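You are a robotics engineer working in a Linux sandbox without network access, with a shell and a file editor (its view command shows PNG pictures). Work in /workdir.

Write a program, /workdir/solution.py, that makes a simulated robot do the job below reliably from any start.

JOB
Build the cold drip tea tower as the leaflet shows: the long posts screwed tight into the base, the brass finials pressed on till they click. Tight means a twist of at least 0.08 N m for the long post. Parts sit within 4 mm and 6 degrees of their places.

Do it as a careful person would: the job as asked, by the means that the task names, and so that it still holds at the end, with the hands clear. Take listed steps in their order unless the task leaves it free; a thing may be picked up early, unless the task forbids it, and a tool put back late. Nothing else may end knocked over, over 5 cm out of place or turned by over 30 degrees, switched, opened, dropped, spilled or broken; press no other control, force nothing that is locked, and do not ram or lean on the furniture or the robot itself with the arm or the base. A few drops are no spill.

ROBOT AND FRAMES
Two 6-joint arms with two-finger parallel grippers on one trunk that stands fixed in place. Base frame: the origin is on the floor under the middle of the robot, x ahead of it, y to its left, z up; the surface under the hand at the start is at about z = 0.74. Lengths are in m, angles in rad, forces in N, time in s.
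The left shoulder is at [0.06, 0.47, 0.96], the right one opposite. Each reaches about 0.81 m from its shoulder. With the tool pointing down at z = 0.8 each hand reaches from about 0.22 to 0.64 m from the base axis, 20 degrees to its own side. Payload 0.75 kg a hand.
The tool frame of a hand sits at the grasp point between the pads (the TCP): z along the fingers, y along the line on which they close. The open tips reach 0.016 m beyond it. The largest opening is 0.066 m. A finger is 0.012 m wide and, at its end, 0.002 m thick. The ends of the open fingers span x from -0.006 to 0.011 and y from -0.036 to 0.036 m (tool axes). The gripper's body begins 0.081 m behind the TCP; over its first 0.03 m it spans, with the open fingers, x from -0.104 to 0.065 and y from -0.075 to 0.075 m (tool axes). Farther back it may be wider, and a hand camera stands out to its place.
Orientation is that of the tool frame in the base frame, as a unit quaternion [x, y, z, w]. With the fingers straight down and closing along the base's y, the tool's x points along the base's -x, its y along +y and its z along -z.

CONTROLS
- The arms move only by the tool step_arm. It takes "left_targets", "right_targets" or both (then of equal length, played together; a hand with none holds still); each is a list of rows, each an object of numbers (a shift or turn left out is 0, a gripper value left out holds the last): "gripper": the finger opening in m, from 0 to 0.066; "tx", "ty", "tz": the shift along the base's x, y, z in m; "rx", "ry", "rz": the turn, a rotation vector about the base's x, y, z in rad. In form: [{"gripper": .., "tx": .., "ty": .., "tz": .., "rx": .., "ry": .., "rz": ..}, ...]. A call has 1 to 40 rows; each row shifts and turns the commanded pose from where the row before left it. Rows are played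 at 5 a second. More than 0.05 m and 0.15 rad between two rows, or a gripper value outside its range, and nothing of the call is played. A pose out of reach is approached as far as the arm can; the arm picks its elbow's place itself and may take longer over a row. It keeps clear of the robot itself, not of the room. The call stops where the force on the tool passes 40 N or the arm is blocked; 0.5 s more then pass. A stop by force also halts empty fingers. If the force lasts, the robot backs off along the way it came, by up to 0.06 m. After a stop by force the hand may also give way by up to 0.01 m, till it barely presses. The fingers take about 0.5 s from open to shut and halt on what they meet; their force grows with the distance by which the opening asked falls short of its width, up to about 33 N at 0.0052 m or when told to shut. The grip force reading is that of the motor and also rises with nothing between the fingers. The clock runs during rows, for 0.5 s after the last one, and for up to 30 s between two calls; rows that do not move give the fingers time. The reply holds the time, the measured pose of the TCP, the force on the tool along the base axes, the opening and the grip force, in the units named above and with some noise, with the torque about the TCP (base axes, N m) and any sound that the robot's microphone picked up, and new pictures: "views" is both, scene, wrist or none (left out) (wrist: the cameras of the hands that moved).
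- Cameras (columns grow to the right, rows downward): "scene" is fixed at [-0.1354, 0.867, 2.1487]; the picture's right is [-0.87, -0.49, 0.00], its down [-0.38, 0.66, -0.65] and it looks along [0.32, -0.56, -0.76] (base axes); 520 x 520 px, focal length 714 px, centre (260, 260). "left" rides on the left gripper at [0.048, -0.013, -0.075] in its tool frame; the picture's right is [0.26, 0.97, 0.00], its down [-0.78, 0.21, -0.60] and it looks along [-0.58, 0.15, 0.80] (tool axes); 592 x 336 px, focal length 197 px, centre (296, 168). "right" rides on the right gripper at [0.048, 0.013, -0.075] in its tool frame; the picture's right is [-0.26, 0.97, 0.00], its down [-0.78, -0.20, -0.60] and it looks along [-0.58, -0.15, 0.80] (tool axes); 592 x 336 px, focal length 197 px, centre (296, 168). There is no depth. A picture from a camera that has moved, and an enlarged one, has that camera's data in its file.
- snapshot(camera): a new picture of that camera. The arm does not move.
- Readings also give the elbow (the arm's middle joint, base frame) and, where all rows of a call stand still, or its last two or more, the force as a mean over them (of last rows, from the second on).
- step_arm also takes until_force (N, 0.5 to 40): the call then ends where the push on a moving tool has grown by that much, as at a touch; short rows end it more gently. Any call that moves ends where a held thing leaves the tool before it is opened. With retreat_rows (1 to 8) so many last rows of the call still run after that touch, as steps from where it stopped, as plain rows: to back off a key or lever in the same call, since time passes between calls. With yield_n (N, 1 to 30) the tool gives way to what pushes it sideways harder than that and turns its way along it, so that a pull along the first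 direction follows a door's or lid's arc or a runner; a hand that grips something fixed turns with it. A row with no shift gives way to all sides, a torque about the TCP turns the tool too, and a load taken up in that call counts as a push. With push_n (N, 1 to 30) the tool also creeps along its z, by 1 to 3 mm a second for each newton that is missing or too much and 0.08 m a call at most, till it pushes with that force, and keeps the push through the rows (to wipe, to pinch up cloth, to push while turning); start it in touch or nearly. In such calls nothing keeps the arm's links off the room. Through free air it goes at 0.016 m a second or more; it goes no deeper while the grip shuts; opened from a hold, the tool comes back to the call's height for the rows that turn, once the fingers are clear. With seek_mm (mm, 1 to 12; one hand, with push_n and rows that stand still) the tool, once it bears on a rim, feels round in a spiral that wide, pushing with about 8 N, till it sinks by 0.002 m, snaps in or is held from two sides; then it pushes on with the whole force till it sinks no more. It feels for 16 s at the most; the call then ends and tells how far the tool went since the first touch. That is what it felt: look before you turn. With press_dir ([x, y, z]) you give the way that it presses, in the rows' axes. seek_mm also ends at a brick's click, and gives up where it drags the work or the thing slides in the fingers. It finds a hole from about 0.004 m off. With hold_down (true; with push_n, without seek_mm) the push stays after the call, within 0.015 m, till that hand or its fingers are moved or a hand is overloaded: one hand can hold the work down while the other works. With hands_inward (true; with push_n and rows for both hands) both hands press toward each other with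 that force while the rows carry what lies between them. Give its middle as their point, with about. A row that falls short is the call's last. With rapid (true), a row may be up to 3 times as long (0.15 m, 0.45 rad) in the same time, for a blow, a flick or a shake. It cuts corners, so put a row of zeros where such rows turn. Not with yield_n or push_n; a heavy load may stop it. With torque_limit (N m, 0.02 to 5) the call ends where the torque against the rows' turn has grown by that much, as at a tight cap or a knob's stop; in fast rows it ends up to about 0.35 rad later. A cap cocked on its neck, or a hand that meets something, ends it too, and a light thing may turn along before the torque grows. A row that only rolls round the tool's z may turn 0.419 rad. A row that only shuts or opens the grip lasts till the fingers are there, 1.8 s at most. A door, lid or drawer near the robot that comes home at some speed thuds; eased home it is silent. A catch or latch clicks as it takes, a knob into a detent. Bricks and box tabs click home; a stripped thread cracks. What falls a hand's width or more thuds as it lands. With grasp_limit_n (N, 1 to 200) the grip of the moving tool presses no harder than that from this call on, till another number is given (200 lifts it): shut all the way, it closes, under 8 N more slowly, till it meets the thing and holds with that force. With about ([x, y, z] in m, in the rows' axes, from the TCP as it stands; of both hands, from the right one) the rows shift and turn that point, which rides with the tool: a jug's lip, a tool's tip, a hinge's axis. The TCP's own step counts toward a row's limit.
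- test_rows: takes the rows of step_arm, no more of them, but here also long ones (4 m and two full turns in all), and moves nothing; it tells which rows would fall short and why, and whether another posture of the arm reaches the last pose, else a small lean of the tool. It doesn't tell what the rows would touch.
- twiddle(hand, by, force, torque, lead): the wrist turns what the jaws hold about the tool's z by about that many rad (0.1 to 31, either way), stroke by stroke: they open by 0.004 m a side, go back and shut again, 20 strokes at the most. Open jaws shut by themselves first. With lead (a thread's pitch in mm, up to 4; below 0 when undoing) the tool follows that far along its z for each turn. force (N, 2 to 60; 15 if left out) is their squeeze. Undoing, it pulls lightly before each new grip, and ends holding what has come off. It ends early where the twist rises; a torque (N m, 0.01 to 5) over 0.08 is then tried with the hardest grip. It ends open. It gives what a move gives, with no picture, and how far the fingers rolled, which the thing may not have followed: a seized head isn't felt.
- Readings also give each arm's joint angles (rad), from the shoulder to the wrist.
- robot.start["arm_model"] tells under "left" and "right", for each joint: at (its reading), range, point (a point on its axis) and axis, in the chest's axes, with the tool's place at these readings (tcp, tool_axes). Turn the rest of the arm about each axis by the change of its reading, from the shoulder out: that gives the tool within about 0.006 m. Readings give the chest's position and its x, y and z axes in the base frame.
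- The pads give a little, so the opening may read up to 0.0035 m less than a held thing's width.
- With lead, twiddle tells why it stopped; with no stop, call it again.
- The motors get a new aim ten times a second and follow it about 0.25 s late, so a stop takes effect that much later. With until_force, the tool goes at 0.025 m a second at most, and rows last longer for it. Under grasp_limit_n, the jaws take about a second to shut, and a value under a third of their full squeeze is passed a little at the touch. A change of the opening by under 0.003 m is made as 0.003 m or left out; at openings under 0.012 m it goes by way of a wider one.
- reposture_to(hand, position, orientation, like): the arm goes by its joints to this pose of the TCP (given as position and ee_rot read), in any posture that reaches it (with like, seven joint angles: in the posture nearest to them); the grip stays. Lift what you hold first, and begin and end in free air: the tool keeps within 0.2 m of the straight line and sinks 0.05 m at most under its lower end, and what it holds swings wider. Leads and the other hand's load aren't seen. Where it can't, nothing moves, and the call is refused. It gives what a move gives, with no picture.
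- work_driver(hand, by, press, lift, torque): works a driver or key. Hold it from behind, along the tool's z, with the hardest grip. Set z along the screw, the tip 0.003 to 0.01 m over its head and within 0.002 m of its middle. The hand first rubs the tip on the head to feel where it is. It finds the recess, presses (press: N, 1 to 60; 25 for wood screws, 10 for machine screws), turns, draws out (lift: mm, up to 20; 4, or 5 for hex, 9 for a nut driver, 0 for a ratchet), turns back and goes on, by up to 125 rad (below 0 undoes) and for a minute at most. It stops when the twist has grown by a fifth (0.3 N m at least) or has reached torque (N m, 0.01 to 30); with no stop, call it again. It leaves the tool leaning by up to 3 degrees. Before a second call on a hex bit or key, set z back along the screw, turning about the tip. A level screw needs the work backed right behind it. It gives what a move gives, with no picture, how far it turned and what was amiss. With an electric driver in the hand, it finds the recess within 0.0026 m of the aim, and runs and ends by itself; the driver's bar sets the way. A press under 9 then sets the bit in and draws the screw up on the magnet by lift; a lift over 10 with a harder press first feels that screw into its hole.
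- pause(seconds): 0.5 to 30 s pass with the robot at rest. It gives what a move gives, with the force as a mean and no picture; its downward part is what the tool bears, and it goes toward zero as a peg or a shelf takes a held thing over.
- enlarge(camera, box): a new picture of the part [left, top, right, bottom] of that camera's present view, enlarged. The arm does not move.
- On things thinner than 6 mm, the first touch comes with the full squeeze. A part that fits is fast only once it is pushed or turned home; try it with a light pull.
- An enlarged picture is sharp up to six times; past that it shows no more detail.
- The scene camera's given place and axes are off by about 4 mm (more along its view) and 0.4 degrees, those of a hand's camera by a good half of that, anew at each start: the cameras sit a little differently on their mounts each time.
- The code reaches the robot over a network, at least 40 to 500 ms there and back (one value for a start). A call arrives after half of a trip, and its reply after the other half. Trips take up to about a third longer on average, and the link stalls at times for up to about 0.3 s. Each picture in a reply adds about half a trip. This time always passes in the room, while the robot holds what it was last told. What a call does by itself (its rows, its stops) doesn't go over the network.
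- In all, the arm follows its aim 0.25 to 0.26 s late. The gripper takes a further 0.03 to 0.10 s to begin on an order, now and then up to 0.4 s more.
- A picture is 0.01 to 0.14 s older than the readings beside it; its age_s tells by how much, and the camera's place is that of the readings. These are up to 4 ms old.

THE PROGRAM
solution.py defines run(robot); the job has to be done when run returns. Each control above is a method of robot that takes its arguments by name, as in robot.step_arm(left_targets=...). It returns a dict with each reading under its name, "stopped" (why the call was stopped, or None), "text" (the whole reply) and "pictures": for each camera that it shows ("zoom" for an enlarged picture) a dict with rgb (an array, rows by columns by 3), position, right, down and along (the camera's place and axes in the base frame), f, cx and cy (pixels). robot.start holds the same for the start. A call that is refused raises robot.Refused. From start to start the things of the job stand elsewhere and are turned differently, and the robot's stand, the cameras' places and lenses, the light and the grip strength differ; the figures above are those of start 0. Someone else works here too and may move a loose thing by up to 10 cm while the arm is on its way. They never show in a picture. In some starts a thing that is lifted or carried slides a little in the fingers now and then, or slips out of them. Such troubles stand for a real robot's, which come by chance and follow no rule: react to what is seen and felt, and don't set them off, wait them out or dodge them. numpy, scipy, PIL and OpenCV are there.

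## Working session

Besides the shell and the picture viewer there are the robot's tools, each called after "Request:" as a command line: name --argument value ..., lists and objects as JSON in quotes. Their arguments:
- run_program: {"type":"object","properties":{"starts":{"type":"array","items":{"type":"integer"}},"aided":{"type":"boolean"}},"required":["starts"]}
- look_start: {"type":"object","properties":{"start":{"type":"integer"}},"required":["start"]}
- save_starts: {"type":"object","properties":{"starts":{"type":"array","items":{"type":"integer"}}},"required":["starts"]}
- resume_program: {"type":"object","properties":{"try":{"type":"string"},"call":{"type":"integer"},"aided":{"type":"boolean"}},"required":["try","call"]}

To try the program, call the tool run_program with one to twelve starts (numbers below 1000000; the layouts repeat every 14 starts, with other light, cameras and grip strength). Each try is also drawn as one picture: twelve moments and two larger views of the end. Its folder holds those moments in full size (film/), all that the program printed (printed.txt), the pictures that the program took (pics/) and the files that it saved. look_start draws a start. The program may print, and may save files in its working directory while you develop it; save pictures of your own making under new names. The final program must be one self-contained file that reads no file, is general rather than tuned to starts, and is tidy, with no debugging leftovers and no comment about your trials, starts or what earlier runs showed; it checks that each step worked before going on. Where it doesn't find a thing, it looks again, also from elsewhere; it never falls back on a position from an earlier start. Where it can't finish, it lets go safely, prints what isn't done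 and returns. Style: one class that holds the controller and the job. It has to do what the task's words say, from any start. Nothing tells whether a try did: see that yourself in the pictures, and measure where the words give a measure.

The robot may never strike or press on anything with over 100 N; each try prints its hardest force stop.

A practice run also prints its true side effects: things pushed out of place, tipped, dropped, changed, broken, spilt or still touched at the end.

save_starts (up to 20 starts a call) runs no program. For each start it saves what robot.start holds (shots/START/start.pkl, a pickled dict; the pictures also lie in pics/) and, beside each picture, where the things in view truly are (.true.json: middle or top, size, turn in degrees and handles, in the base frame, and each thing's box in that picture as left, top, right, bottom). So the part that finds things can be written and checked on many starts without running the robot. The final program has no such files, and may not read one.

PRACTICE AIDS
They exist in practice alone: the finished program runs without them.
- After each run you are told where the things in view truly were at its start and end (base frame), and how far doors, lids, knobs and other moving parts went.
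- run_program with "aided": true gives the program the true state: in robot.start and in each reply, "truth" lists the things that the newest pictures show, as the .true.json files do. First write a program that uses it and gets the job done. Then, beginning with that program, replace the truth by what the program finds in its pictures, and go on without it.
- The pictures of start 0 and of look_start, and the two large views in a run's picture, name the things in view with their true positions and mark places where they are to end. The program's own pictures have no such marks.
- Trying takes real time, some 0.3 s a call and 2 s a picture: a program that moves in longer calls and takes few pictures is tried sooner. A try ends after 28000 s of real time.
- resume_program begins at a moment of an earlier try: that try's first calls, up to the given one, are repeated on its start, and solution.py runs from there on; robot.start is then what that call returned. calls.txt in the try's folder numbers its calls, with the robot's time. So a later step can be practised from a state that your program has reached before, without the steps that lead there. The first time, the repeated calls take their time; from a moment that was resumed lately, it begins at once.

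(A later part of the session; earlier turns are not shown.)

```bash
cd /workdir/dev; cat p0_math.py p1_shapes.py
```

```text
"""Builds the cold drip tea tower with two soft arms, guided by model-based vision.

The parts are bodies of revolution of known size. Their outlines are fitted to the
pictures, which gives the places of the parts and calibrates the cameras and the arms.
Lengths are in m, angles in rad and forces in N; the drawings of the parts are in mm.
"""
from contextlib import suppress
from types import SimpleNamespace as Record

import cv2
import numpy as np
from scipy.optimize import linear_sum_assignment
from scipy.spatial.distance import cdist
from scipy.spatial.transform import Rotation

MM = 1e-3
UP = np.array([0.0, 0.0, 1.0])
HANDS = ("left", "right")
JOINTS = [0, 1, 3, 4, 5, 6]
OPEN = 0.066
PLATFORM = (.20, .845)
FINGERTIP = np.array([.011, 0, .016])
LENS = np.array([.048, 0, -.075])
APPROACH = .05
LIFT = .045
STOPOVER = 3
SQUARE = .02
IN_HAND = (.0015, .0005, .0015, .012, .03, .012)
AZIMUTHS = np.arange(36) * np.pi / 18
TILTS = np.r_[0:1:.08, 1.05:2.5:.12]
SAG = np.array([0, .022, .010, 0, .004, 0])
PARKED = np.array([.2, -.75, 2.0, 0, 1.5, 0])
ASIDE = np.array([1.5, -.75, 2.0, 0, 1.5, 0])
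# Stations of the calibration tour: reach, height and turn of the arm off the base, and the hand's tilt, swing and roll.
TOUR = [(.53, 1.03, 0, .7, 0, 2.3), (.42, 1.03, .1, .15, 0, 0), (.53, 1.03, .25, .7, .2, -2.3), (.5, 1.0, -.1, .5, .6, .8),
        (.5, 1.0, -.1, .5, -.6, -.8), (.45, 1.0, 0, .45, 0, 0), (.5, 1.05, .55, .7, 0, 2.3), (.33, 1.05, .55, .15, 0, 0)]
REACHES = np.array([.6, .6, .45, .15, .22, .1])
# An arm's errors: joint zeros (6), place of the shoulder (3), camera mount (6), give of three joints under load.
ARM_DOUBT = np.diag([.02, .02, .02, .04, .04, .05, *[.008] * 3, *[.0025] * 3, *[.005] * 3, .002, .003, .006])
STIFFNESS = np.array([43, 265, 227, 10.4, 37, 10.4])


# ---------------------------------------------------------------- geometry

def unit(v):
    return v / np.maximum(np.linalg.norm(v, axis=-1, keepdims=True), 1e-12)


def norm(v):
    return np.linalg.norm(v, axis=-1)


def in_batches(function, items, size=400):
    return np.concatenate([function(items[k:k + size]) for k in range(0, max(len(items), 1), size)], -1)


def wrap(angle):
    return (angle + np.pi) % (2 * np.pi) - np.pi


def turn(vector):
    return Rotation.from_rotvec(vector).as_matrix()


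def turn_of(matrix):
    return Rotation.from_matrix(matrix).as_rotvec()


def about(axis, angle):
    """Rotation matrices about the x (0), y (1) or z (2) axis."""
    angle = np.asarray(angle, float)
    i, j = (axis + 1) % 3, (axis + 2) % 3
    m = np.zeros(angle.shape + (3, 3))
    m[..., axis, axis] = 1
    m[..., i, i] = m[..., j, j] = np.cos(angle)
    m[..., j, i] = np.sin(angle)
    m[..., i, j] = -np.sin(angle)
    return m


def heading(angle):
    return about(2, angle)[..., 0]


def pose(position, rotation=np.eye(3)):
    position = np.asarray(position, float)
    m = np.zeros(np.broadcast_shapes(position.shape[:-1], rotation.shape[:-2]) + (4, 4))
    m[..., :3, :3], m[..., :3, 3], m[..., 3, 3] = rotation, position, 1
    return m


def place(frame):
    return frame[..., :3, 3]


def apply(frame, points):
    return points @ np.swapaxes(frame[..., :3, :3], -1, -2) + frame[..., None, :3, 3]


def shifted(frame, shift):
    return pose(place(frame) + shift, frame[..., :3, :3])


def nudged(frame, twist):
    """The frame shifted and turned about its own origin, along the base's axes."""
    return pose(place(frame) + twist[:3], turn(twist[3:]) @ frame[:3, :3])


def twist_between(start, goal):
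    return np.r_[place(goal) - place(start), turn_of(goal[:3, :3] @ start[:3, :3].T)]


def between(start, goal, fractions):
    twist = np.outer(fractions, twist_between(start, goal))
    return pose(place(start) + twist[:, :3], turn(twist[:, 3:]) @ start[:3, :3])


def lean(frame):
    return np.arccos(np.clip(frame[2, 2], -1, 1))


def yaw(frame):
    return np.arctan2(frame[1, 0], frame[0, 0])


def tool_axes(azimuth, tilt, roll=0.0):
    """Fingers leaning from straight down by tilt toward azimuth, rolled about themselves."""
    return about(2, azimuth) @ about(1, np.pi - np.asarray(tilt)) @ about(2, roll)


def backed(frames, distance):
    return shifted(frames, -distance * frames[..., :3, 2])


def motion(things, frame, *sigmas):
    """A way in which things may be off: as one with the frame, by so much along and about its axes."""
    axes = frame[:3, :3]
    return [(thing, np.block([[axes, np.cross(axes.T, place(thing.frame) - place(frame)).T], [0 * axes, axes]]) * sigmas)
            for thing in things]


def remember(things):
    return [(thing, dict(vars(thing))) for thing in things]


def recall(memory):
    for thing, state in memory:
        vars(thing).update(state)


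def wobble(thing, shift, angle):
    return motion([thing], thing.frame, *[shift] * 3, *[angle] * 3)


def slide(things, frame, shift, angle, rise=.0001, tilt=.001):
    """The motion of things that rest on the table."""
    return motion(things, pose(place(frame)), shift, shift, rise, tilt, tilt, angle)


# ---------------------------------------------------------------- arm kinematics

def make_arm(name, model, chest):
    """Link sizes and limits from the robot's model, with both arms in one sign convention."""
    points, axes = np.array(model["point"]) + chest, np.array(model["axis"])
    tcp = np.array(model["tcp"]) + chest
    sign = np.ones(6)
    sign[[0, 3, 5]] = np.sign([axes[0, 2], axes[4] @ (points[5] - points[3]), axes[6] @ (tcp - points[5])])
    at = sign * np.array(model["at"])[JOINTS]
    return Record(
        name=name, sign=sign, shoulder=points[1], side=np.sign(points[1, 1]),
        upper=(points[3] - points[1]) @ about(2, at[0]) @ about(1, at[1]) * [1, 0, 1],
        fore=norm(points[5] - points[3]), hand=norm(tcp - points[5]),
        limits=np.sort(sign[:, None] * np.array(model["range"])[JOINTS]),
        errors=np.zeros(len(ARM_DOUBT)), doubt=ARM_DOUBT, bias=np.zeros(3),
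        # A joint rests at its command plus its sag, short of that by the play in which friction holds it.
        sag=SAG.copy(), play=np.array([.006, .014, .009, .003, .003, .005]),
        joints=at, command=at, opening=OPEN, width=OPEN, held=None, hold=None, grasp=None, lens=None, mishaps=[])


def forward(arm, q):
    """Tool frame, joint axes and a point on each axis at the joint angles q."""
    q = np.moveaxis(np.asarray(q), -1, 0)
    waist = about(2, q[0])
    elbow = arm.shoulder + waist @ about(1, q[1]) @ arm.upper
    fore = waist @ about(1, q[1] + q[2]) @ about(2, q[3])
    wrist = elbow + arm.fore * fore[..., 2]
    tool = fore @ about(1, q[4]) @ about(2, q[5])
    shoulder = np.broadcast_to(arm.shoulder, elbow.shape)
    axes = np.stack([waist[..., 2], waist[..., 1], waist[..., 1], fore[..., 2], fore[..., 1], tool[..., 2]], -2)
    points = np.stack([shoulder, shoulder, elbow, wrist, wrist, wrist], -2)
    return pose(wrist + arm.hand * tool[..., 2], tool), axes, points


def jacobian(arm, q, point=None):
    frame, axes, points = forward(arm, q)
    point = place(frame) if point is None else point
    return np.vstack([np.cross(axes, point - points).T, axes.T])


def gravity_load(arm, q):
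    """Rough torques that the arm's weight puts on the shoulder, the elbow and the wrist."""
    frame, axes, points = forward(arm, q)
    elbow, wrist = points[..., 2, :], points[..., 3, :]
    masses = [(8, .25 * arm.shoulder + .75 * elbow), (7, .4 * elbow + .6 * wrist), (7, .55 * wrist + .45 * place(frame))]
    return np.stack([sum(-w * np.cross(axes[..., j, :], c - points[..., j, :])[..., 2] for w, c in masses[k:])
                     for k, j in enumerate((1, 2, 4))], -1)


def misreading(arm, q):
    """By how much the true joint angles exceed their readings."""
    error = np.broadcast_to(arm.errors[:6], np.shape(q)).copy()
    error[..., [1, 2, 4]] += arm.errors[15:] * gravity_load(arm, q)
    return error


def true_frame(arm, q):
    return shifted(forward(arm, q + misreading(arm, q))[0], arm.errors[6:9])


def solve(arm, frames):
    """The joint angles for these tool frames, with the elbow up and the wrist bent down."""
    to_wrist = place(frames) - arm.hand * frames[..., :3, 2] - arm.shoulder
    reach, upper = norm(to_wrist), norm(arm.upper)
    crook = np.arctan2(arm.upper[0], arm.upper[2])
    bend = np.arccos(np.clip((reach ** 2 - upper ** 2 - arm.fore ** 2) / (2 * upper * arm.fore), -1, 1))
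    waist = np.arctan2(to_wrist[..., 1], to_wrist[..., 0])
    lift = np.arccos(to_wrist[..., 2] / reach) - np.arctan2(arm.fore * np.sin(bend), upper + arm.fore * np.cos(bend))
    m = np.swapaxes(about(2, waist) @ about(1, lift + bend), -1, -2) @ frames[..., :3, :3]
    return np.stack([waist, lift - crook, bend + crook, np.arctan2(m[..., 1, 2], m[..., 0, 2]),
                     np.arccos(np.clip(m[..., 2, 2], -1, 1)), np.arctan2(m[..., 2, 1], -m[..., 2, 0])], -1)


def inverse(arm, frames):
    """The joint readings that truly put the tool at these frames."""
    q = solve(arm, shifted(frames, -arm.errors[6:9]))
    return q - misreading(arm, q)


def margin(arm, q):
    """How far the joints keep from their limits, from full stretch and from the straight wrist."""
    low, high = arm.limits[:, 0] + .15, arm.limits[:, 1] - .15
    low[2:5], high[1:4] = (.5, -2.0, .17), (high[1] + .1, 2.4, 2.0)
    return np.minimum(q - low, high - q).min(-1)


def joints_read(arm, reply):
    """The joint readings, sharpened by the finer readings of the tool and the elbow."""
    q = arm.sign * np.array(reply[arm.name + "_joint angles"])[JOINTS]
    frame, _, points = forward(arm, q)
    read = pose(reply[arm.name + "_position"], Rotation.from_quat(reply[arm.name + "_ee_rot"]).as_matrix())
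    slopes = np.vstack([jacobian(arm, q), jacobian(arm, q, points[2])[:3] * [1, 1, 0, 0, 0, 0], np.eye(6)])
    gaps = np.r_[twist_between(frame, read), reply[arm.name + "_elbow"] - points[2], np.zeros(6)]
    weights = 1 / np.repeat([.00015, .0007, .00015, .0009], [3, 3, 3, 6])
    return q + np.linalg.lstsq(slopes * weights[:, None], gaps * weights, rcond=None)[0]


def camera_frame(arm, q):
    return true_frame(arm, q) @ nudged(arm.lens, arm.errors[9:15])


def camera_slopes(arm, q):
    """How the hand camera's frame moves with each of the arm's errors."""
    true_q = q + misreading(arm, q)
    tool = forward(arm, true_q)[0]
    joints = jacobian(arm, true_q, place(tool @ arm.lens))
    return np.hstack([joints, np.eye(6, 3), np.kron(np.eye(2), tool[:3, :3]),
                      joints[:, [1, 2, 4]] * gravity_load(arm, q)])


# ---------------------------------------------------------------- drawings of the parts

BOARD = MM * np.array([185, 410, 10])
FIELD = BOARD[:2] + .07
TABLE = .74
RAISED = {"shelf": .012, "long post": .007}
GLASSWARE = ("flask", "glass", "globe")
# The share of its outline that has to show for an opaque part, and for glassware, to count as found.
FOUND = (.6, .45)
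KIT = {"base": 1, "shelf": 2, "short post": 3, "long post": 3, "glass": 1, "globe": 1, "flask": 1, "lid": 1, "finial": 3}
OUTLINE, FACE, FOOT = range(3)
DARK, LIGHT = 1, -1
HOLES = 66 * MM * heading(np.arange(3) * 2 * np.pi / 3)


def rim(r, z, side=1, cap=1, mode=OUTLINE, shade=0, centre=(0, 0, 0)):
    """Samples of a circular edge between a wall (side 1 outer, -1 inner) and a flat face (cap 1 up, -1 down).

    It counts where it is an OUTLINE, wherever the flat FACE shows, or as the FOOT of a wall.
    shade tells if the material is DARK or LIGHT against what lies beyond the edge.
    """
    n = int(np.clip(2 * r, 14, 100))
    out = heading(np.arange(n) * 2 * np.pi / n)
    return np.c_[centre + MM * (r * out + z * UP), out, np.tile([side, cap, mode, shade], (n, 1))]


def wall(r0, z0, r1, z1, shade=0):
    """Samples of the outline of a cylinder or cone: radius, height, slope and shade."""
    n = int(np.clip(np.hypot(r1 - r0, z1 - z0) / 2, 2, 50))
    t = (np.arange(n) + .5) / n
    return np.c_[MM * (r0 + t * (r1 - r0)), MM * (z0 + t * (z1 - z0)), np.tile([(r1 - r0) / (z1 - z0), shade], (n, 1))]


def filling(solids):
    """Balls (x, y, z, radius) that line the solids."""
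    balls = []
    for outer, bottom, top, *_ in solids:
        size = min(outer, 12, max((top - bottom) / 2, 8))
        for z in np.linspace(min(bottom + size, (bottom + top) / 2), max(top - size, (bottom + top) / 2), int((top - bottom) / 18) + 1):
            for r in np.arange(outer - size, max(outer - 60, -1), -24):
                n = int(r / 3.5) + 1
                balls += [(*(r * out[:2]), z, size) for out in heading(np.arange(n) * 2 * np.pi / n)]
    return MM * np.array(balls)


def drawing(rims, walls, opaque, clear=()):
    """The opaque and the clear solids are tubes: outer radius, bottom, top and inner radius."""
    solids = [(*solid, 0)[:4] for solid in (*opaque, *clear)]
    return Record(rims=np.vstack(rims + [np.zeros((0, 10))]), walls=np.vstack(walls + [np.zeros((0, 4))]),
                  solids=MM * np.array(solids), opaque=len(opaque), balls=filling(solids),
                  height=MM * max(s[2] for s in solids), radius=MM * max(s[0] for s in solids))


def post_drawing(foot, shoulder, top, rims=(), walls=(), solids=()):
    return drawing([rim(9.4, shoulder), rim(9.4, foot, cap=-1), rim(3.4, top), *rims],
                   [wall(9.4, foot + 2, 9.4, shoulder - 1), wall(4.9, shoulder + 2, 4.9, top - 4), *walls],
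                   [(9.4, foot, shoulder), (4.9, shoulder, top - 3), (3.4, shoulder, top), *solids])


def dark_lip(outer, inner, z):
    return [rim(outer, z, mode=FACE, shade=DARK), rim(inner, z, side=-1, mode=FACE, shade=DARK)]


DRAWINGS = {
    "base": drawing([rim(82, 17.5, shade=DARK), rim(46, 22, mode=FACE, shade=LIGHT), rim(42, 22, side=-1, mode=FACE, shade=LIGHT)]
                    + [rim(4.35, 18, side=-1, mode=FACE, shade=LIGHT, centre=c) for c in HOLES],
                    [], [(82, 0, 18), (46, 18, 22, 42)]),
    "shelf": drawing([rim(82, 10, shade=DARK), rim(82, 0, cap=-1, shade=DARK), rim(28.2, 10, side=-1, shade=DARK)]
                     + [rim(5.5, 10, side=-1, mode=FACE, centre=c) for c in HOLES], [], [(82, 0, 10, 28.2)]),
    "long post": post_drawing(9, 134, 158, walls=[wall(3.9, 1.5, 3.9, 8)], solids=[(3.9, 0, 9)]),
    "short post": post_drawing(0, 85, 105, [rim(9.4, 15, mode=FOOT)]),
    "flask": drawing(dark_lip(24, 21.2, 90), [], [],
                     [(40, 0, 30), (34, 30, 42), (28, 42, 54), (23, 54, 62), (21, 62, 78), (24, 78, 90)]),
    "globe": drawing(dark_lip(24, 21.2, 126) + [rim(34, 40, mode=FACE), rim(34, 36, cap=-1), rim(25.5, 26.5, cap=-1)],
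                     [wall(2, 1, 4.5, 7)],
                     [(2.5, 0, 4), (5, 4, 27), (25.5, 27, 36), (33.5, 36, 44), (38, 44, 51), (43, 51, 58), (46, 58, 84),
                      (39, 84, 94), (29, 94, 104), (24, 104, 126, 21.2)]),
    "glass": drawing([rim(32.5, 34), rim(32.5, 30, cap=-1), rim(23.8, 44, shade=DARK), rim(24, 1.5, cap=-1, shade=DARK)]
                     + dark_lip(27, 24.5, 72), [wall(24, 3, 24, 43, shade=DARK)], [(24, 2, 44), (32.5, 30, 34, 27)], [(27, 0, 72)]),
    "lid": drawing([rim(26, 13, shade=DARK), rim(26, 8, cap=-1), rim(20.4, 0, cap=-1), rim(7.8, 31, mode=FACE)],
                   [wall(8.4, 14, 9.9, 27)], [(20.4, 0, 8), (26, 8, 13), (8.3, 13, 22), (9.4, 22, 29), (7.8, 29, 31)]),
    "finial": drawing([rim(10.5, 0, cap=-1), rim(6.7, 0, side=-1, cap=-1, mode=FACE), rim(10.5, 22.5)],
                      [wall(10.5, 1, 10.5, 12), wall(10.7, 13.8, 12, 17.3), wall(12, 17.7, 10.6, 22), wall(10, 22.9, 6, 25)],
                      [(10.5, 0, 22.5), (11.4, 16, 19.5), (7.5, 22, 24.4), (3, 24, 26)]),
    "rack": drawing([], [], [(21, 0, 15)]),
    "rail": drawing([], [], [(8, 0, 110)]),
    "peg": drawing([], [], [(6, 0, 16)]),
    "cup": drawing([rim(37, 37), rim(29, 37, side=-1, mode=FACE), rim(37, 0, cap=-1)], [wall(37, 2, 37, 35)], [(37, 0, 37, 29)]),
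}
# What bears a part of the kit and stays on the board when that is taken.
BEARERS = {"shelf": [("rail", pose(MM * np.array([-55, y, 6]), about(1, np.pi / 2))) for y in (-39, 39)],
           "short post": [("peg", pose(np.zeros(3)))]}


def new_part(kind, frame=None):
    return Record(kind=kind, drawing=DRAWINGS[kind], frame=frame, lost=frame is None, seated=False, seen=0, match=0.0,
                  safe_at=np.zeros(3), bearers=BEARERS.get(kind, []))


def resting(size, spots, tilt=0.0, azimuth=0.0):
    """The frames of a part whose middle is over the spots as it rests there, tilted toward that azimuth."""
    axes = about(2, azimuth) @ about(1, tilt)
    radius, low, high = size.solids.T[:3]
    depth = np.max(radius * np.sin(tilt) - (np.array([low, high]) - size.height / 2) * np.cos(tilt))
    return pose(spots + depth * UP - size.height / 2 * axes[..., 2], axes)


def handling(heights, width, spare, squeeze, rise, depth=6, offset=0, skew=0, lip=-np.inf):
    """The ways to hold a part: tool frames in its frame, by way and azimuth, and how much each way is disliked.

    It is gripped at one of the heights, where it is that wide, and comes in from rise above its seat.
    depth moves the grip toward the fingertips and offset off the axis; skew centres a tilted finger in a hole.
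    Clear glass shows only to a camera that is above its lip.
    """
    ways = [(height, tilt, roll, side) for height in heights for tilt in TILTS
            for roll in (0, np.pi) for side in {offset, -offset}]
    height, tilt, roll, side = np.array(ways).T[:, :, None]
    axes = tool_axes(AZIMUTHS, tilt, roll)
    pad = np.stack([3.5 + skew * tilt * np.cos(roll), side, np.full_like(side, depth)], -1)
    tools = pose(MM * (height[..., None] * UP - (axes @ pad[..., None])[..., 0]), axes)
    blind = np.clip((lip + 20 - apply(tools, LENS[None])[..., 0, 2] / MM) / 5, 0, 6)
    return Record(tools=tools, width=MM * width, opening=min(MM * (width + spare), OPEN), squeeze=squeeze, rise=MM * rise,
                  dislike=1.5 * (roll > 0) + .025 * np.abs(height - heights[0]) + 2 * np.maximum(tilt - .8, 0) + blind)


HANDLING = {
    "long post": handling((68, 85, 105), 18.8, 16, 200, 35),
    "short post": handling((55, 70), 18.8, 16, 200, 40),
    "shelf": handling((5, 11), 55, 12, 200, 50, depth=8, offset=53.5, skew=8),
    "flask": handling((76, 82, 88), 44, 16, 20, 170, depth=8, lip=90),
    "glass": handling((55, 62), 54, 12, 20, 60, depth=3),
    "globe": handling((117,), 48, 18, 25, 60, lip=126),
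    "finial": handling((16,), 23, 14, 200, 35, depth=10),
    "lid": handling((25.5,), 19, 16, 15, 35, depth=10),
}

# The leaflet's steps: the part, the height of its seat over the board, how deep it enters and if it goes on a post.
LEAFLET = [("long post", 14, 4, True), ("flask", 18, 4, False), ("shelf", 143, 24, False), ("glass", 123, 30, False),
           ("short post", 153, 14, True), ("shelf", 238, 20, False), ("finial", 248, 10, True),
           ("globe", 212, 10, False), ("lid", 330, 8, False)]
THREAD = Record(length=5 * MM, angle=23.5)
```

```bash
cd /workdir/dev; cat p2_vision.py p3_ctl.py
```

```text
# ---------------------------------------------------------------- pictures

def picture_frame(picture):
    axes = np.array([picture["right"], picture["down"], picture["along"]]).T
    return pose(picture["position"], Rotation.from_matrix(axes).as_matrix())


def make_view(picture, camera):
    """A picture with its camera; several enlargements may share one camera."""
    rgb = np.asarray(picture["rgb"], np.float32)
    return Record(rgb=cv2.GaussianBlur(rgb, (0, 0), .7), camera=camera, f=picture["f"],
                  centre=np.array([picture["cx"], picture["cy"]]), size=np.array(rgb.shape[1::-1]),
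                  hidden=np.zeros(rgb.shape[:2], np.uint8), slopes={})


def project(view, points):
    local = (points - place(view.camera.frame)) @ view.camera.frame[:3, :3]
    return view.centre + view.f * local[..., :2] / np.maximum(local[..., 2:], 1e-3), local[..., 2]


def pixels(image, uv):
    uv = np.clip(uv - .5, -5, 5000).astype(np.float32)
    return cv2.remap(image, uv[..., 0], uv[..., 1], cv2.INTER_LINEAR, borderMode=cv2.BORDER_REPLICATE)


def hide(view, points):
    """Marks the convex hull of the points as covered by the robot."""
    uv, depth = project(view, points)
    if (depth > .004).sum() > 2:
        hull = cv2.convexHull(np.clip(uv[depth > .004], -9000, 9000).astype(np.int32))
        cv2.fillConvexPoly(view.hidden, hull, 1)


def in_sight(view, points):
    uv, depth = project(view, points)
    index = np.clip(uv, 0, view.size - 1).astype(int)
    inside = (depth > .015) & (uv > 3).all(-1) & (uv < view.size - 3).all(-1)
    return inside & (view.hidden[index[..., 1], index[..., 0]] == 0)


def behind(eye, points, part):
    """Which of the points does this part hide from the eye?"""
    back = np.linalg.inv(part.frame)
    start = apply(back, points)
    ray = apply(back, np.atleast_2d(eye)) - start
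    rise = np.where(np.abs(ray[:, 2]) < 1e-9, 1e-9, ray[:, 2])
    nearest = -(start[:, :2] * ray[:, :2]).sum(1) / np.maximum((ray[:, :2] ** 2).sum(1), 1e-12)
    hit = np.zeros(len(points), bool)
    for outer, low, high, inner in part.drawing.solids[:part.drawing.opaque] + np.array([-.4, .4, -.4, .4]) * MM:
        t0, t1 = np.clip(np.sort([(low - start[:, 2]) / rise, (high - start[:, 2]) / rise], 0), 0, 1)
        radii = [norm(start[:, :2] + t[:, None] * ray[:, :2]) for t in (np.clip(nearest, t0, t1), t0, t1)]
        hit |= (t1 > t0) & (radii[0] < outer) & (np.maximum(radii[1], radii[2]) > inner)
    return hit


def hiders(view, part, others):
    """Those of the others that may come between the camera and the part."""
    others = [other for other in others if other is not part and other.frame is not None and other.drawing.opaque]
    reach = [np.hypot(p.drawing.radius, p.drawing.height / 2) for p in (part, *others)]
    return [other for other, size in zip(others, reach[1:])
            if blocked(place(view.camera.frame), middle(part), middle(other)[None], size + reach[0])]


def outline(view, part, others=()):
    """The part's visible edge samples: place, normal in the picture (away from the material) and shade."""
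    eye = apply(np.linalg.inv(part.frame), place(view.camera.frame)[None])[0]
    rims = part.drawing.rims
    points, out, (side, cap, mode, shade) = rims[:, :3], rims[:, 3:6], rims[:, 6:].T
    wall_shows, cap_shows = ((eye - points) * out).sum(1) * side > 0, (eye - points)[:, 2] * cap > 0
    keep = np.choose(mode.astype(int), [wall_shows ^ cap_shows, unit(eye - points)[:, 2] * cap > .1, wall_shows & cap_shows])
    inward = np.where(cap_shows[:, None], -side[:, None] * out, -cap[:, None] * UP)
    inward[mode == FOOT] = cap[mode == FOOT, None] * UP
    rows = [np.c_[points, np.cross(UP, out), inward, shade][keep]]
    r, z, slope, shade = part.drawing.walls.T
    cosine = (r + slope * (eye[2] - z)) / max(norm(eye[:2]), 1e-6)
    for sign in (1, -1):
        out = heading(np.arctan2(eye[1], eye[0]) + sign * np.arccos(np.clip(cosine, -1, 1)))
        samples = np.c_[r[:, None] * out + z[:, None] * UP, slope[:, None] * out + UP, -out, shade]
        rows.append(samples[np.abs(cosine) < .98])
    rows = np.vstack(rows)
    points = apply(part.frame, rows[:, :3])
    keep = in_sight(view, points)
    for other in (part, *others):
        if keep.any():
            keep[keep] = ~behind(place(view.camera.frame), points[keep], other)
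    rows, points = rows[keep], points[keep]
    uv = project(view, points)[0]
    along, inward = (project(view, points + 1e-4 * rows[:, k:k + 3] @ part.frame[:3, :3].T)[0] - uv for k in (3, 6))
    normal = unit(along[:, ::-1] * [1, -1])
    normal *= np.where((normal * inward).sum(1, keepdims=True) > 0, -1, 1)
    return Record(points=points, normal=normal, shade=rows[:, 9])


def edge_support(view, edges, points, blur):
    """For many trial placements of the edge samples: how many of them the picture bears out, and how many it has in sight."""
    blur = round(max(blur, .5) * 2) / 2
    if blur not in view.slopes:
        smooth = cv2.GaussianBlur(view.rgb, (0, 0), blur)
        view.slopes = {blur: [(8 * cv2.Sobel(smooth, -1, *d)).astype(np.int16) for d in ((1, 0), (0, 1))]}
    uv = project(view, points)[0]
    gx, gy = (pixels(slope, uv) * np.float32(np.hypot(blur, 1) / 64) for slope in view.slopes[blur])
    nx, ny = edges.normal.T[:, :, None].astype(np.float32)
    across, along = gx * nx + gy * ny, gx * ny - gy * nx
    strength = norm(across) * (across.sum(-1) * edges.shade >= 0)
    aligned = np.clip(1 - 1.5 * norm(along) / (strength + 1e-3), 0, 1)
    visible = in_sight(view, points)
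    return (np.clip((strength - 1.5) / 10, 0, 1) * aligned * visible).sum(1), visible.sum(1)


def find_edges(view, uv, edges, reach):
    """Distance in pixels from each sample to the likeliest edge along its normal, and whether there is one."""
    steps = np.arange(-np.ceil(reach.max()) - 1, np.ceil(reach.max()) + 1.1, .5)
    line = uv[:, None] + steps[None, :, None] * edges.normal[:, None]
    sideways = edges.normal[:, None, ::-1] * [1, -1]
    colour = sum(pixels(view.rgb, line + k * sideways) for k in (-1, 0, 1)) / 3
    change, steps = colour[:, 2:] - colour[:, :-2], steps[2:-2]
    size = norm(change)
    before, at, after = size[:, :-2], size[:, 1:-1], size[:, 2:]
    peak = (at >= before) & (at > after) & (at > 4) & (change.sum(-1)[:, 1:-1] * edges.shade[:, None] >= 0)
    merit = peak * (np.abs(steps) <= reach[:, None]) * np.minimum(at, 40) * np.exp(-(steps / reach[:, None]) ** 2)
    best = np.arange(len(uv)), merit.argmax(1)
    bend = np.minimum(before[best] - 2 * at[best] + after[best], -1e-6)
    glare = .17 * np.sign(change.sum(-1)[:, 1:-1][best])
    return steps[best[1]] + .25 * np.clip((before[best] - after[best]) / bend, -2, 2) + glare, merit[best] > 0


def fit(views, parts, motions, others=(), slack=.003, gone=()):
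    """Moves parts and cameras, in the given ways, so that the parts' outlines meet the pictures' edges.

    slack is how far off the outlines may be at first, and gone how far the first motions have gone already.
    Each part is told how many of its samples were in sight and which share of them was matched.
    Returns how far each motion went, in sigmas, and the covariance of that.
    """
    ends = np.cumsum([way[0][1].shape[1] for way in motions])
    free, amounts = {}, np.zeros(ends[-1])
    for way, end in zip(motions, ends):
        for thing, twists in way:
            entry = free.setdefault(id(thing), Record(thing=thing, prior=thing.frame, twists=np.zeros((6, ends[-1]))))
            entry.twists[:, end - twists.shape[1]:end] = twists
    for scale in (1, .6, .35, .2, .1, 0, 0):
        samples = [np.zeros((0, 3 + len(amounts)))]
        for part in parts:
            part.seen = matched = 0
            for view in views:
                edges = outline(view, part, hiders(view, part, others or parts))
                if len(edges.points) < 3:
                    continue
                uv, depth = project(view, edges.points)
                noise = np.hypot(.3, .1 * MM * view.f / depth)
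                reach = np.clip(scale * slack * view.f / depth, 1 + 3 * noise, 30)
                gap, found = find_edges(view, uv, edges, reach)
                part.seen += len(gap)
                matched += (found & (np.abs(gap) < 2.5 * noise)).sum()
                local = np.c_[edges.normal, -(edges.normal * (uv - view.centre)).sum(1) / view.f]
                push = (local * view.f / depth[:, None]) @ view.camera.frame[:3, :3].T
                slope = np.zeros((len(gap), len(amounts)))
                for thing, sign in ((part, 1), (view.camera, -1)):
                    if id(thing) in free:
                        slope += sign * np.c_[push, np.cross(edges.points - place(thing.frame), push)] @ free[id(thing)].twists
                samples.append(np.c_[gap, noise, reach, slope][found])
            part.match = matched / max(part.seen, 1)
        samples = np.vstack(samples)
        (gap, noise, reach), slope = samples[:, :3].T, samples[:, 3:]
        step = np.zeros(len(amounts))
        for width in (1, .5, .3, .2):
            miss = (gap - slope @ step) / np.maximum(width * reach, noise)
            weighted = slope.T / (noise * (1 + miss ** 2)) ** 2
            knowledge = weighted @ slope + np.eye(len(amounts))
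            step = np.linalg.solve(knowledge, weighted @ gap - amounts - np.pad(gone, (0, len(amounts) - len(gone))))
        amounts += step
        for entry in free.values():
            entry.thing.frame = nudged(entry.prior, entry.twists @ amounts)
    return amounts, np.linalg.inv(knowledge)


def support_at(views, part, frames, step, others=()):
    """The share of the part's outline that the views bear out at each of these nearby frames, which lie step apart."""
    moves = frames @ np.linalg.inv(part.frame)
    tally = np.zeros((2, len(moves)))
    for view in views:
        edges = outline(view, part, hiders(view, part, others))
        if len(edges.points):
            if len(moves) > 50:
                edges = Record(**{name: values[::len(edges.points) // 70 + 1] for name, values in vars(edges).items()})
            blur = min(.4 * step * view.f / np.median(project(view, edges.points)[1]), 5)
            tally += in_batches(lambda some: edge_support(view, edges, apply(some, edges.points), blur), moves)
    return tally[0] / (tally[1] + 8)


def best_views(views, part, count):
    """The views that show the part largest."""
    points = np.array([place(part.frame), middle(part), top(part)])
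    merits = [in_sight(view, points).mean() * view.f / max(project(view, points)[1][1], .05) for view in views]
    return [views[k] for k in np.argsort(merits)[::-1][:count] if merits[k] > 0]


def scan(views, part, frames, step, others):
    """The support at like frames spread over the table, taken patch by patch since the outline changes."""
    patches = np.unique(np.floor(place(frames)[:, :2] / .09), axis=0, return_inverse=True)[1].ravel()
    support = np.zeros(len(frames))
    for patch in range(patches.max() + 1):
        inside = frames[patches == patch]
        part.frame = inside.mean(0)
        support[patches == patch] = support_at(best_views(views, part, 3), part, inside, step, others)
    return support


def lattice(step, *halves):
    ticks = [np.arange(-round(half / step), round(half / step) + 1) * step for half in halves]
    return np.stack(np.meshgrid(*ticks, indexing="ij"), -1).reshape(-1, len(halves))


def swivel(views, parts, half, step):
    """Turns the views' camera to where the outlines of the parts find the most support."""
    camera = views[0].camera
    turns = turn(lattice(step, half, half, half))
    total = np.zeros(len(turns))
    for view in views:
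        for part in parts:
            edges = outline(view, part, [p for p in parts if p is not part])
            if len(edges.points):
                rays, eye = edges.points - place(camera.frame), place(camera.frame)
                total += in_batches(lambda some: edge_support(view, edges, rays @ some + eye, .5 * step * view.f)[0], turns)
    camera.frame = pose(place(camera.frame), turns[total.argmax()] @ camera.frame[:3, :3])


# ---------------------------------------------------------------- the robot's bulk

# Sections of a finger: z, its span along x, and that along y from the pad's face.
FINGER = np.array([(16, -1, 11, 0, 3), (0, -7, 14, 0, 9), (-20, -14, 17, 1, 16), (-45, -25, 28, 3, 24), (-62, -27, 28, 4, 25)])


def finger_corners(opening, sign):
    """Corners of the convex hull of one finger, with some room round it, in the tool frame."""
    return MM * np.array([(x, sign * (opening / 2 / MM + y), z + 2) for z, x0, x1, y0, y1 in FINGER
                          for x in (x0 - 2, x1 + 1) for y in (y0 - 1, y1 + 1)])


def finger_edges():
    """Small balls along the edges of a finger."""
    balls = []
    for z, size in ((15, 1), (9, 1), (3, 2), (-5, 3), (-14, 4), (-25, 6), (-38, 9), (-55, 11)):
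        x0, x1, y0, y1 = (np.interp(-z, -FINGER[:, 0], column) for column in FINGER.T[1:])
        across = (y0 + size, y1 - size) if size < 9 else ((y0 + y1) / 2,)
        balls += [(x, y, z, size) for x in (x0 + size, x1 - size) for y in across]
    return np.array(balls)


FINGER_EDGES = finger_edges()
FINGER_CORE = np.array([(5, 1.5, 14.5, 1.5), (3, 5, -3, 5), (2, 8, -17, 7), (0, 12, -35, 10), (0, 15, -55, 12), (-3, 15, -70, 18)])
EDGE_BALLS = 2 * len(FINGER_EDGES)
FINGER_BALLS = EDGE_BALLS + 2 * len(FINGER_CORE)


def hand_balls(opening, side):
    """Balls (x, y, z, radius) in the tool frame that fill the hand; the fingers' edges and cores come first."""
    fingers = [(balls + [0, opening / 2 / MM, 0, 0]) * [1, sign, 1, 1] for balls in (FINGER_EDGES, FINGER_CORE) for sign in (1, -1)]
    balls = [(x, y, -95, 18) for x in (-12, 8) for y in (-62, -38, -13, 13, 38, 62)]
    balls += [(55, -13 * side, -85, 16), (32, -13 * side, -87, 10), (-45, 0, -110, 16)]
    balls += [(x, y, z, 20) for x, z in ((-75, -112), (-92, -100)) for y in (-8, 8)]
    balls += [(0, 0, -120, 32), (0, 0, -150, 36), (0, 0, -180, 38), (0, 0, -210, 38)]
    return MM * np.vstack(fingers + [balls])


def arm_balls(arm, q, opening):
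    """Centres of the balls that fill the hand and the arm at the readings q, and their radii."""
    frame, _, points = forward(arm, q + misreading(arm, q))
    hand = hand_balls(opening, arm.side)
    t = np.linspace(0, .87, 7)[:, None]
    links = [(1 - t) * points[..., k, None, :] + t * points[..., k + 1, None, :] for k in (2, 1)]
    radii = np.r_[hand[:, 3], .055, .045, .035, .035, .04, .04, .04, .06, .045, .04, .04, .04, .04, .055]
    return np.concatenate([apply(frame, hand[:, :3])] + links, -2) + arm.errors[6:9], radii


def gap_to(part, centres, radii):
    """Distance from each ball to the part's solids; for far balls it is only a lower bound."""
    size = part.drawing
    gaps = norm(centres - middle(part)) - np.hypot(size.radius, size.height / 2) - radii
    near = gaps < .04
    local = (centres[near] - place(part.frame)) @ part.frame[:3, :3]
    r, z = norm(local[:, :2]), local[:, 2]
    outer, low, high, inner = size.solids.T[:, :, None]
    dr, dz = np.maximum(r - outer, np.where(inner > 0, inner - r, -1)), np.maximum(low - z, z - high)
    apart = np.hypot(np.maximum(dr, 0), np.maximum(dz, 0)) + np.minimum(np.maximum(dr, dz), 0)
    gaps[near] = apart.min(0) - np.broadcast_to(radii, near.shape)[near]
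    return gaps


def middle(part):
    return place(part.frame) + part.frame[:3, 2] * part.drawing.height / 2


def top(part):
    return place(part.frame) + part.frame[:3, 2] * part.drawing.height


def footprint(part):
    return np.hypot(part.drawing.radius, np.sin(lean(part.frame)) * part.drawing.height / 2)


def landmark(part):
    """The point round which the part's drawn edges lie."""
    return place(part.frame) + part.frame[:3, 2] * part.drawing.rims[:, 2].mean()


def trust(part):
    """How well the last fit bore the part out."""
    return part.match * part.seen / (part.seen + 20)


def askew(part, twist):
    """How much the twist turns the part in ways that matter."""
    return norm(twist[3:5]) + 2 * abs(twist[5]) * (part.kind == "shelf")


def overlap(part, other):
    balls = part.drawing.balls
    return gap_to(other, apply(part.frame, balls[:, :3]), balls[:, 3]).min() < -.008


def blocked(eyes, points, centres, radii):
    """Does any ball lie across the line of sight from each eye to its point?"""
    ray, to_ball = (points - eyes)[..., None, :], centres - eyes[..., None, :]
    t = np.clip((to_ball * ray).sum(-1) / (ray * ray).sum(-1), 0, 1)
    return (norm(to_ball - t[..., None] * ray) < radii).any(-1)
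class Setback(Exception):
    """A step did not work out."""


class TowerBuilder:
    """Controls both arms and builds the tower."""

    def __init__(self, robot):
        self.robot = robot
        self.now = robot.start
        chest = np.array(self.now["chest position"])
        self.arms = [make_arm(name, self.now["arm_model"][name], chest) for name in HANDS]
        self.left, self.right = self.arms
        self.clicks = 0
        self.take_in(self.now)
        for arm in self.arms:
            arm.command = arm.joints
            arm.lens = np.linalg.inv(forward(arm, arm.joints)[0]) @ picture_frame(self.now["pictures"][arm.name])
        self.optics = {name: make_view(picture, None) for name, picture in self.now["pictures"].items()}
        self.scene = Record(name="scene", frame=picture_frame(self.now["pictures"]["scene"]))
        self.parts = [new_part(kind) for kind, count in KIT.items() for _ in range(count)]
        self.base, self.fixtures = self.parts[0], []
        self.base.seated, self.home = True, None
        self.board, self.leaflet = np.array([.47, 0, TABLE + BOARD[2]]), .225
        self.steps = [Record(kind=kind, height=height * MM, entry=entry * MM, offset=offset, part=None, turned=0, done=False)
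                      for kind, height, entry, on_post in LEAFLET for offset in (HOLES if on_post else [np.zeros(3)])]
        self.chance = np.random.default_rng(0)

    # ------------------------------------------------------------ talking to the robot

    def call(self, control, **arguments):
        try:
            reply = getattr(self.robot, control)(**arguments)
        except self.robot.Refused as refusal:
            raise Setback(f"{control} was refused: {refusal}") from refusal
        self.clicks += any(sound in str(reply.get("heard")) for sound in ("snap", "click"))
        if "left_position" in reply:
            self.take_in(reply)
        return reply

    def take_in(self, reply):
        self.now = reply
        for arm in self.arms:
            arm.joints = joints_read(arm, reply)
            arm.width = reply[arm.name + "_width"]
            arm.force = np.array(reply[arm.name + "_contact_force"])
            arm.frame = true_frame(arm, arm.joints)
            if arm.held:
                arm.held.frame = arm.frame @ arm.hold

    def other(self, arm):
        return self.right if arm is self.left else self.left

    # ------------------------------------------------------------ moving

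    def send(self, arm, commands, opening=None, **options):
        """Plays joint commands, one a row; the opening is set in the first row."""
        frames = forward(arm, np.vstack([arm.command, commands]))[0]
        rows = []
        for start, goal in zip(frames, frames[1:]):
            twist = twist_between(start, goal)
            pieces = int(max(norm(twist[:3]) / .048, norm(twist[3:]) / .145)) + 1
            rows += [dict(zip(("tx", "ty", "tz", "rx", "ry", "rz"), (twist / pieces).tolist())) for _ in range(pieces)]
        if opening is not None:
            rows[0]["gripper"] = arm.opening = float(opening)
        arm.command = np.array(commands[-1])
        for k in range(0, len(rows), 40):
            reply = self.call("step_arm", **{arm.name + "_targets": rows[k:k + 40]}, **options)
            if reply["stopped"]:
                for each in self.arms:
                    each.command = each.joints
                raise Setback(f"the {arm.name} arm was {reply['stopped']}")

    def follow(self, arm, path, wait=0, learn=True, **options):
        """Drives the joints along a path of readings, leading each by as much as its friction holds it back."""
        start = at = arm.joints
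        command, way, commands = arm.command, np.zeros(6), []
        for q in path:
            moves = np.abs(q - at) > .001
            way, at = np.where(moves, np.sign(q - at), way), np.where(moves, q, at)
            command = np.where(way != 0, q - arm.sag + way * arm.play, command)
            commands.append(command)
        self.send(arm, [arm.command] * wait + commands + [command], **options)
        if learn:
            self.learn_sag(arm, way * (np.abs(arm.joints - start) > .003), .6)

    def learn_sag(self, arm, way, trust):
        """Updates the sag from where the joints have come to rest after sliding this way."""
        lag = arm.joints - arm.command
        arm.sag = np.where(way != 0, arm.sag + trust * (lag + way * arm.play - arm.sag), arm.sag)
        arm.sag = np.clip(arm.sag, lag - arm.play - .002, lag + arm.play + .002)

    def line(self, arm, start, goal, step=.02):
        """Joint readings, one a row, along the straight way between two frames."""
        twist = twist_between(start, goal)
        rows = int(max(norm(twist[:3]) / step, norm(twist[3:]) / (5 * step))) + 1
        return inverse(arm, between(start, goal, np.arange(1, rows + 1) / rows))

    def glide(self, arm, goal, step=.01, **options):
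        self.follow(arm, self.line(arm, arm.frame, goal, step), **options)

    def nudge(self, arm, point, shift, step=.004, learn=True, **options):
        """Shifts a point that rides with the tool. The command does not turn, so the arm moves at its finest."""
        start, aim = arm.joints, forward(arm, arm.command)[0]
        lag = start - arm.command
        low, high = np.minimum(arm.sag - arm.play, lag) - lag, np.maximum(arm.sag + arm.play, lag) - lag
        to_joints = np.linalg.inv(jacobian(arm, arm.command))[:, :3]
        to_point = jacobian(arm, start + misreading(arm, start), point - arm.errors[6:9])[:3]
        rows, move, moves = int(norm(shift) / step) + 1, np.zeros(3), []
        for k in range(1, rows + 1):
            for _ in range(80):
                slide = np.clip(0, to_joints @ move + low, to_joints @ move + high)
                move = move + .5 * (shift * k / rows - to_point @ slide)
            moves.append(move)
        self.send(arm, solve(arm, shifted(aim, np.array(moves + [move]))), **options)
        if learn:
            went = arm.joints - start
            self.learn_sag(arm, np.sign(went) * (np.abs(went) > .002) * (went * slide > 0), .7)

    def settle(self, arm, goal, within, tries=2):
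        """Nudges the tool till it is that near the goal."""
        for _ in range(tries):
            if norm(goal - place(arm.frame)) > within:
                self.nudge(arm, place(arm.frame), goal - place(arm.frame))

    def swing(self, arm, way, pace):
        """Moves the joints straight from waypoint to waypoint, starting and ending softly."""
        path = [arm.joints[None]]
        for q in way:
            start = path[-1][-1]
            rows = int(np.abs((q - start) * [1.5, 1.5, 1.5, 1, 1, .8]).max() / pace * 1.3) + 2
            t = np.arange(1, rows + 1)[:, None] / rows
            path.append(start + (t - .1 * np.sin(2 * np.pi * t)) * (q - start))
        self.follow(arm, np.vstack(path[1:]), learn=False)

    def resync(self, arm, goal):
        """Ends a move at these joints by an absolute command, since relative rows drift."""
        arm.sag = SAG.copy()
        q = goal - arm.sag
        frame = forward(arm, q)[0]
        self.call("reposture_to", hand=arm.name, position=place(frame).tolist(),
                  orientation=Rotation.from_matrix(frame[:3, :3]).as_quat().tolist(),
                  like=np.insert(arm.sign * q, 2, 0).tolist())
        arm.command = q

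    def grip(self, arm, opening, **options):
        self.send(arm, [arm.command], opening=opening, **options)

    # ------------------------------------------------------------ looking

    def camera_of(self, arm):
        return Record(name=arm.name, frame=camera_frame(arm, arm.joints), arm=arm, joints=arm.joints, doubt=.0015)

    def shoot(self, camera, centre=None, half=None):
        """A new picture, enlarged round the ball of that centre and half size if one is given."""
        whole = self.optics[camera.name]
        whole.camera = camera
        if centre is None:
            picture = self.call("snapshot", camera=camera.name)["pictures"][camera.name]
        else:
            uv, depth = project(whole, centre)
            extent = whole.size * np.clip(half * whole.f / max(depth, .01) / whole.size[1], 1 / 12, .5)
            uv = np.clip(uv, extent, whole.size - extent)
            picture = self.call("enlarge", camera=camera.name, box=np.r_[uv - extent, uv + extent].tolist())["pictures"]["zoom"]
        view = make_view(picture, camera)
        self.mask_robot(view, centre)
        return view

    def mask_robot(self, view, subject=None):
        """Marks where the arms cover the picture; what lies behind the subject covers nothing of it."""
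        eye = place(view.camera.frame)
        corners = np.vstack([lattice(1, 1, 1, 1)[:13], lattice(1, 1, 1, 1)[14:]])
        for arm in self.arms:
            centres, radii = arm_balls(arm, arm.joints, arm.width)
            if arm.name == view.camera.name:
                for sign in (1, -1):
                    hide(view, apply(arm.frame, finger_corners(arm.width, sign)))
                continue
            for centre, radius in zip(centres, radii):
                if subject is None or norm(centre - eye) - radius < norm(subject - eye) + .02:
                    hide(view, centre + (radius + .002) * unit(corners))

    def carried(self, part):
        return any(part is arm.held for arm in self.arms)
```

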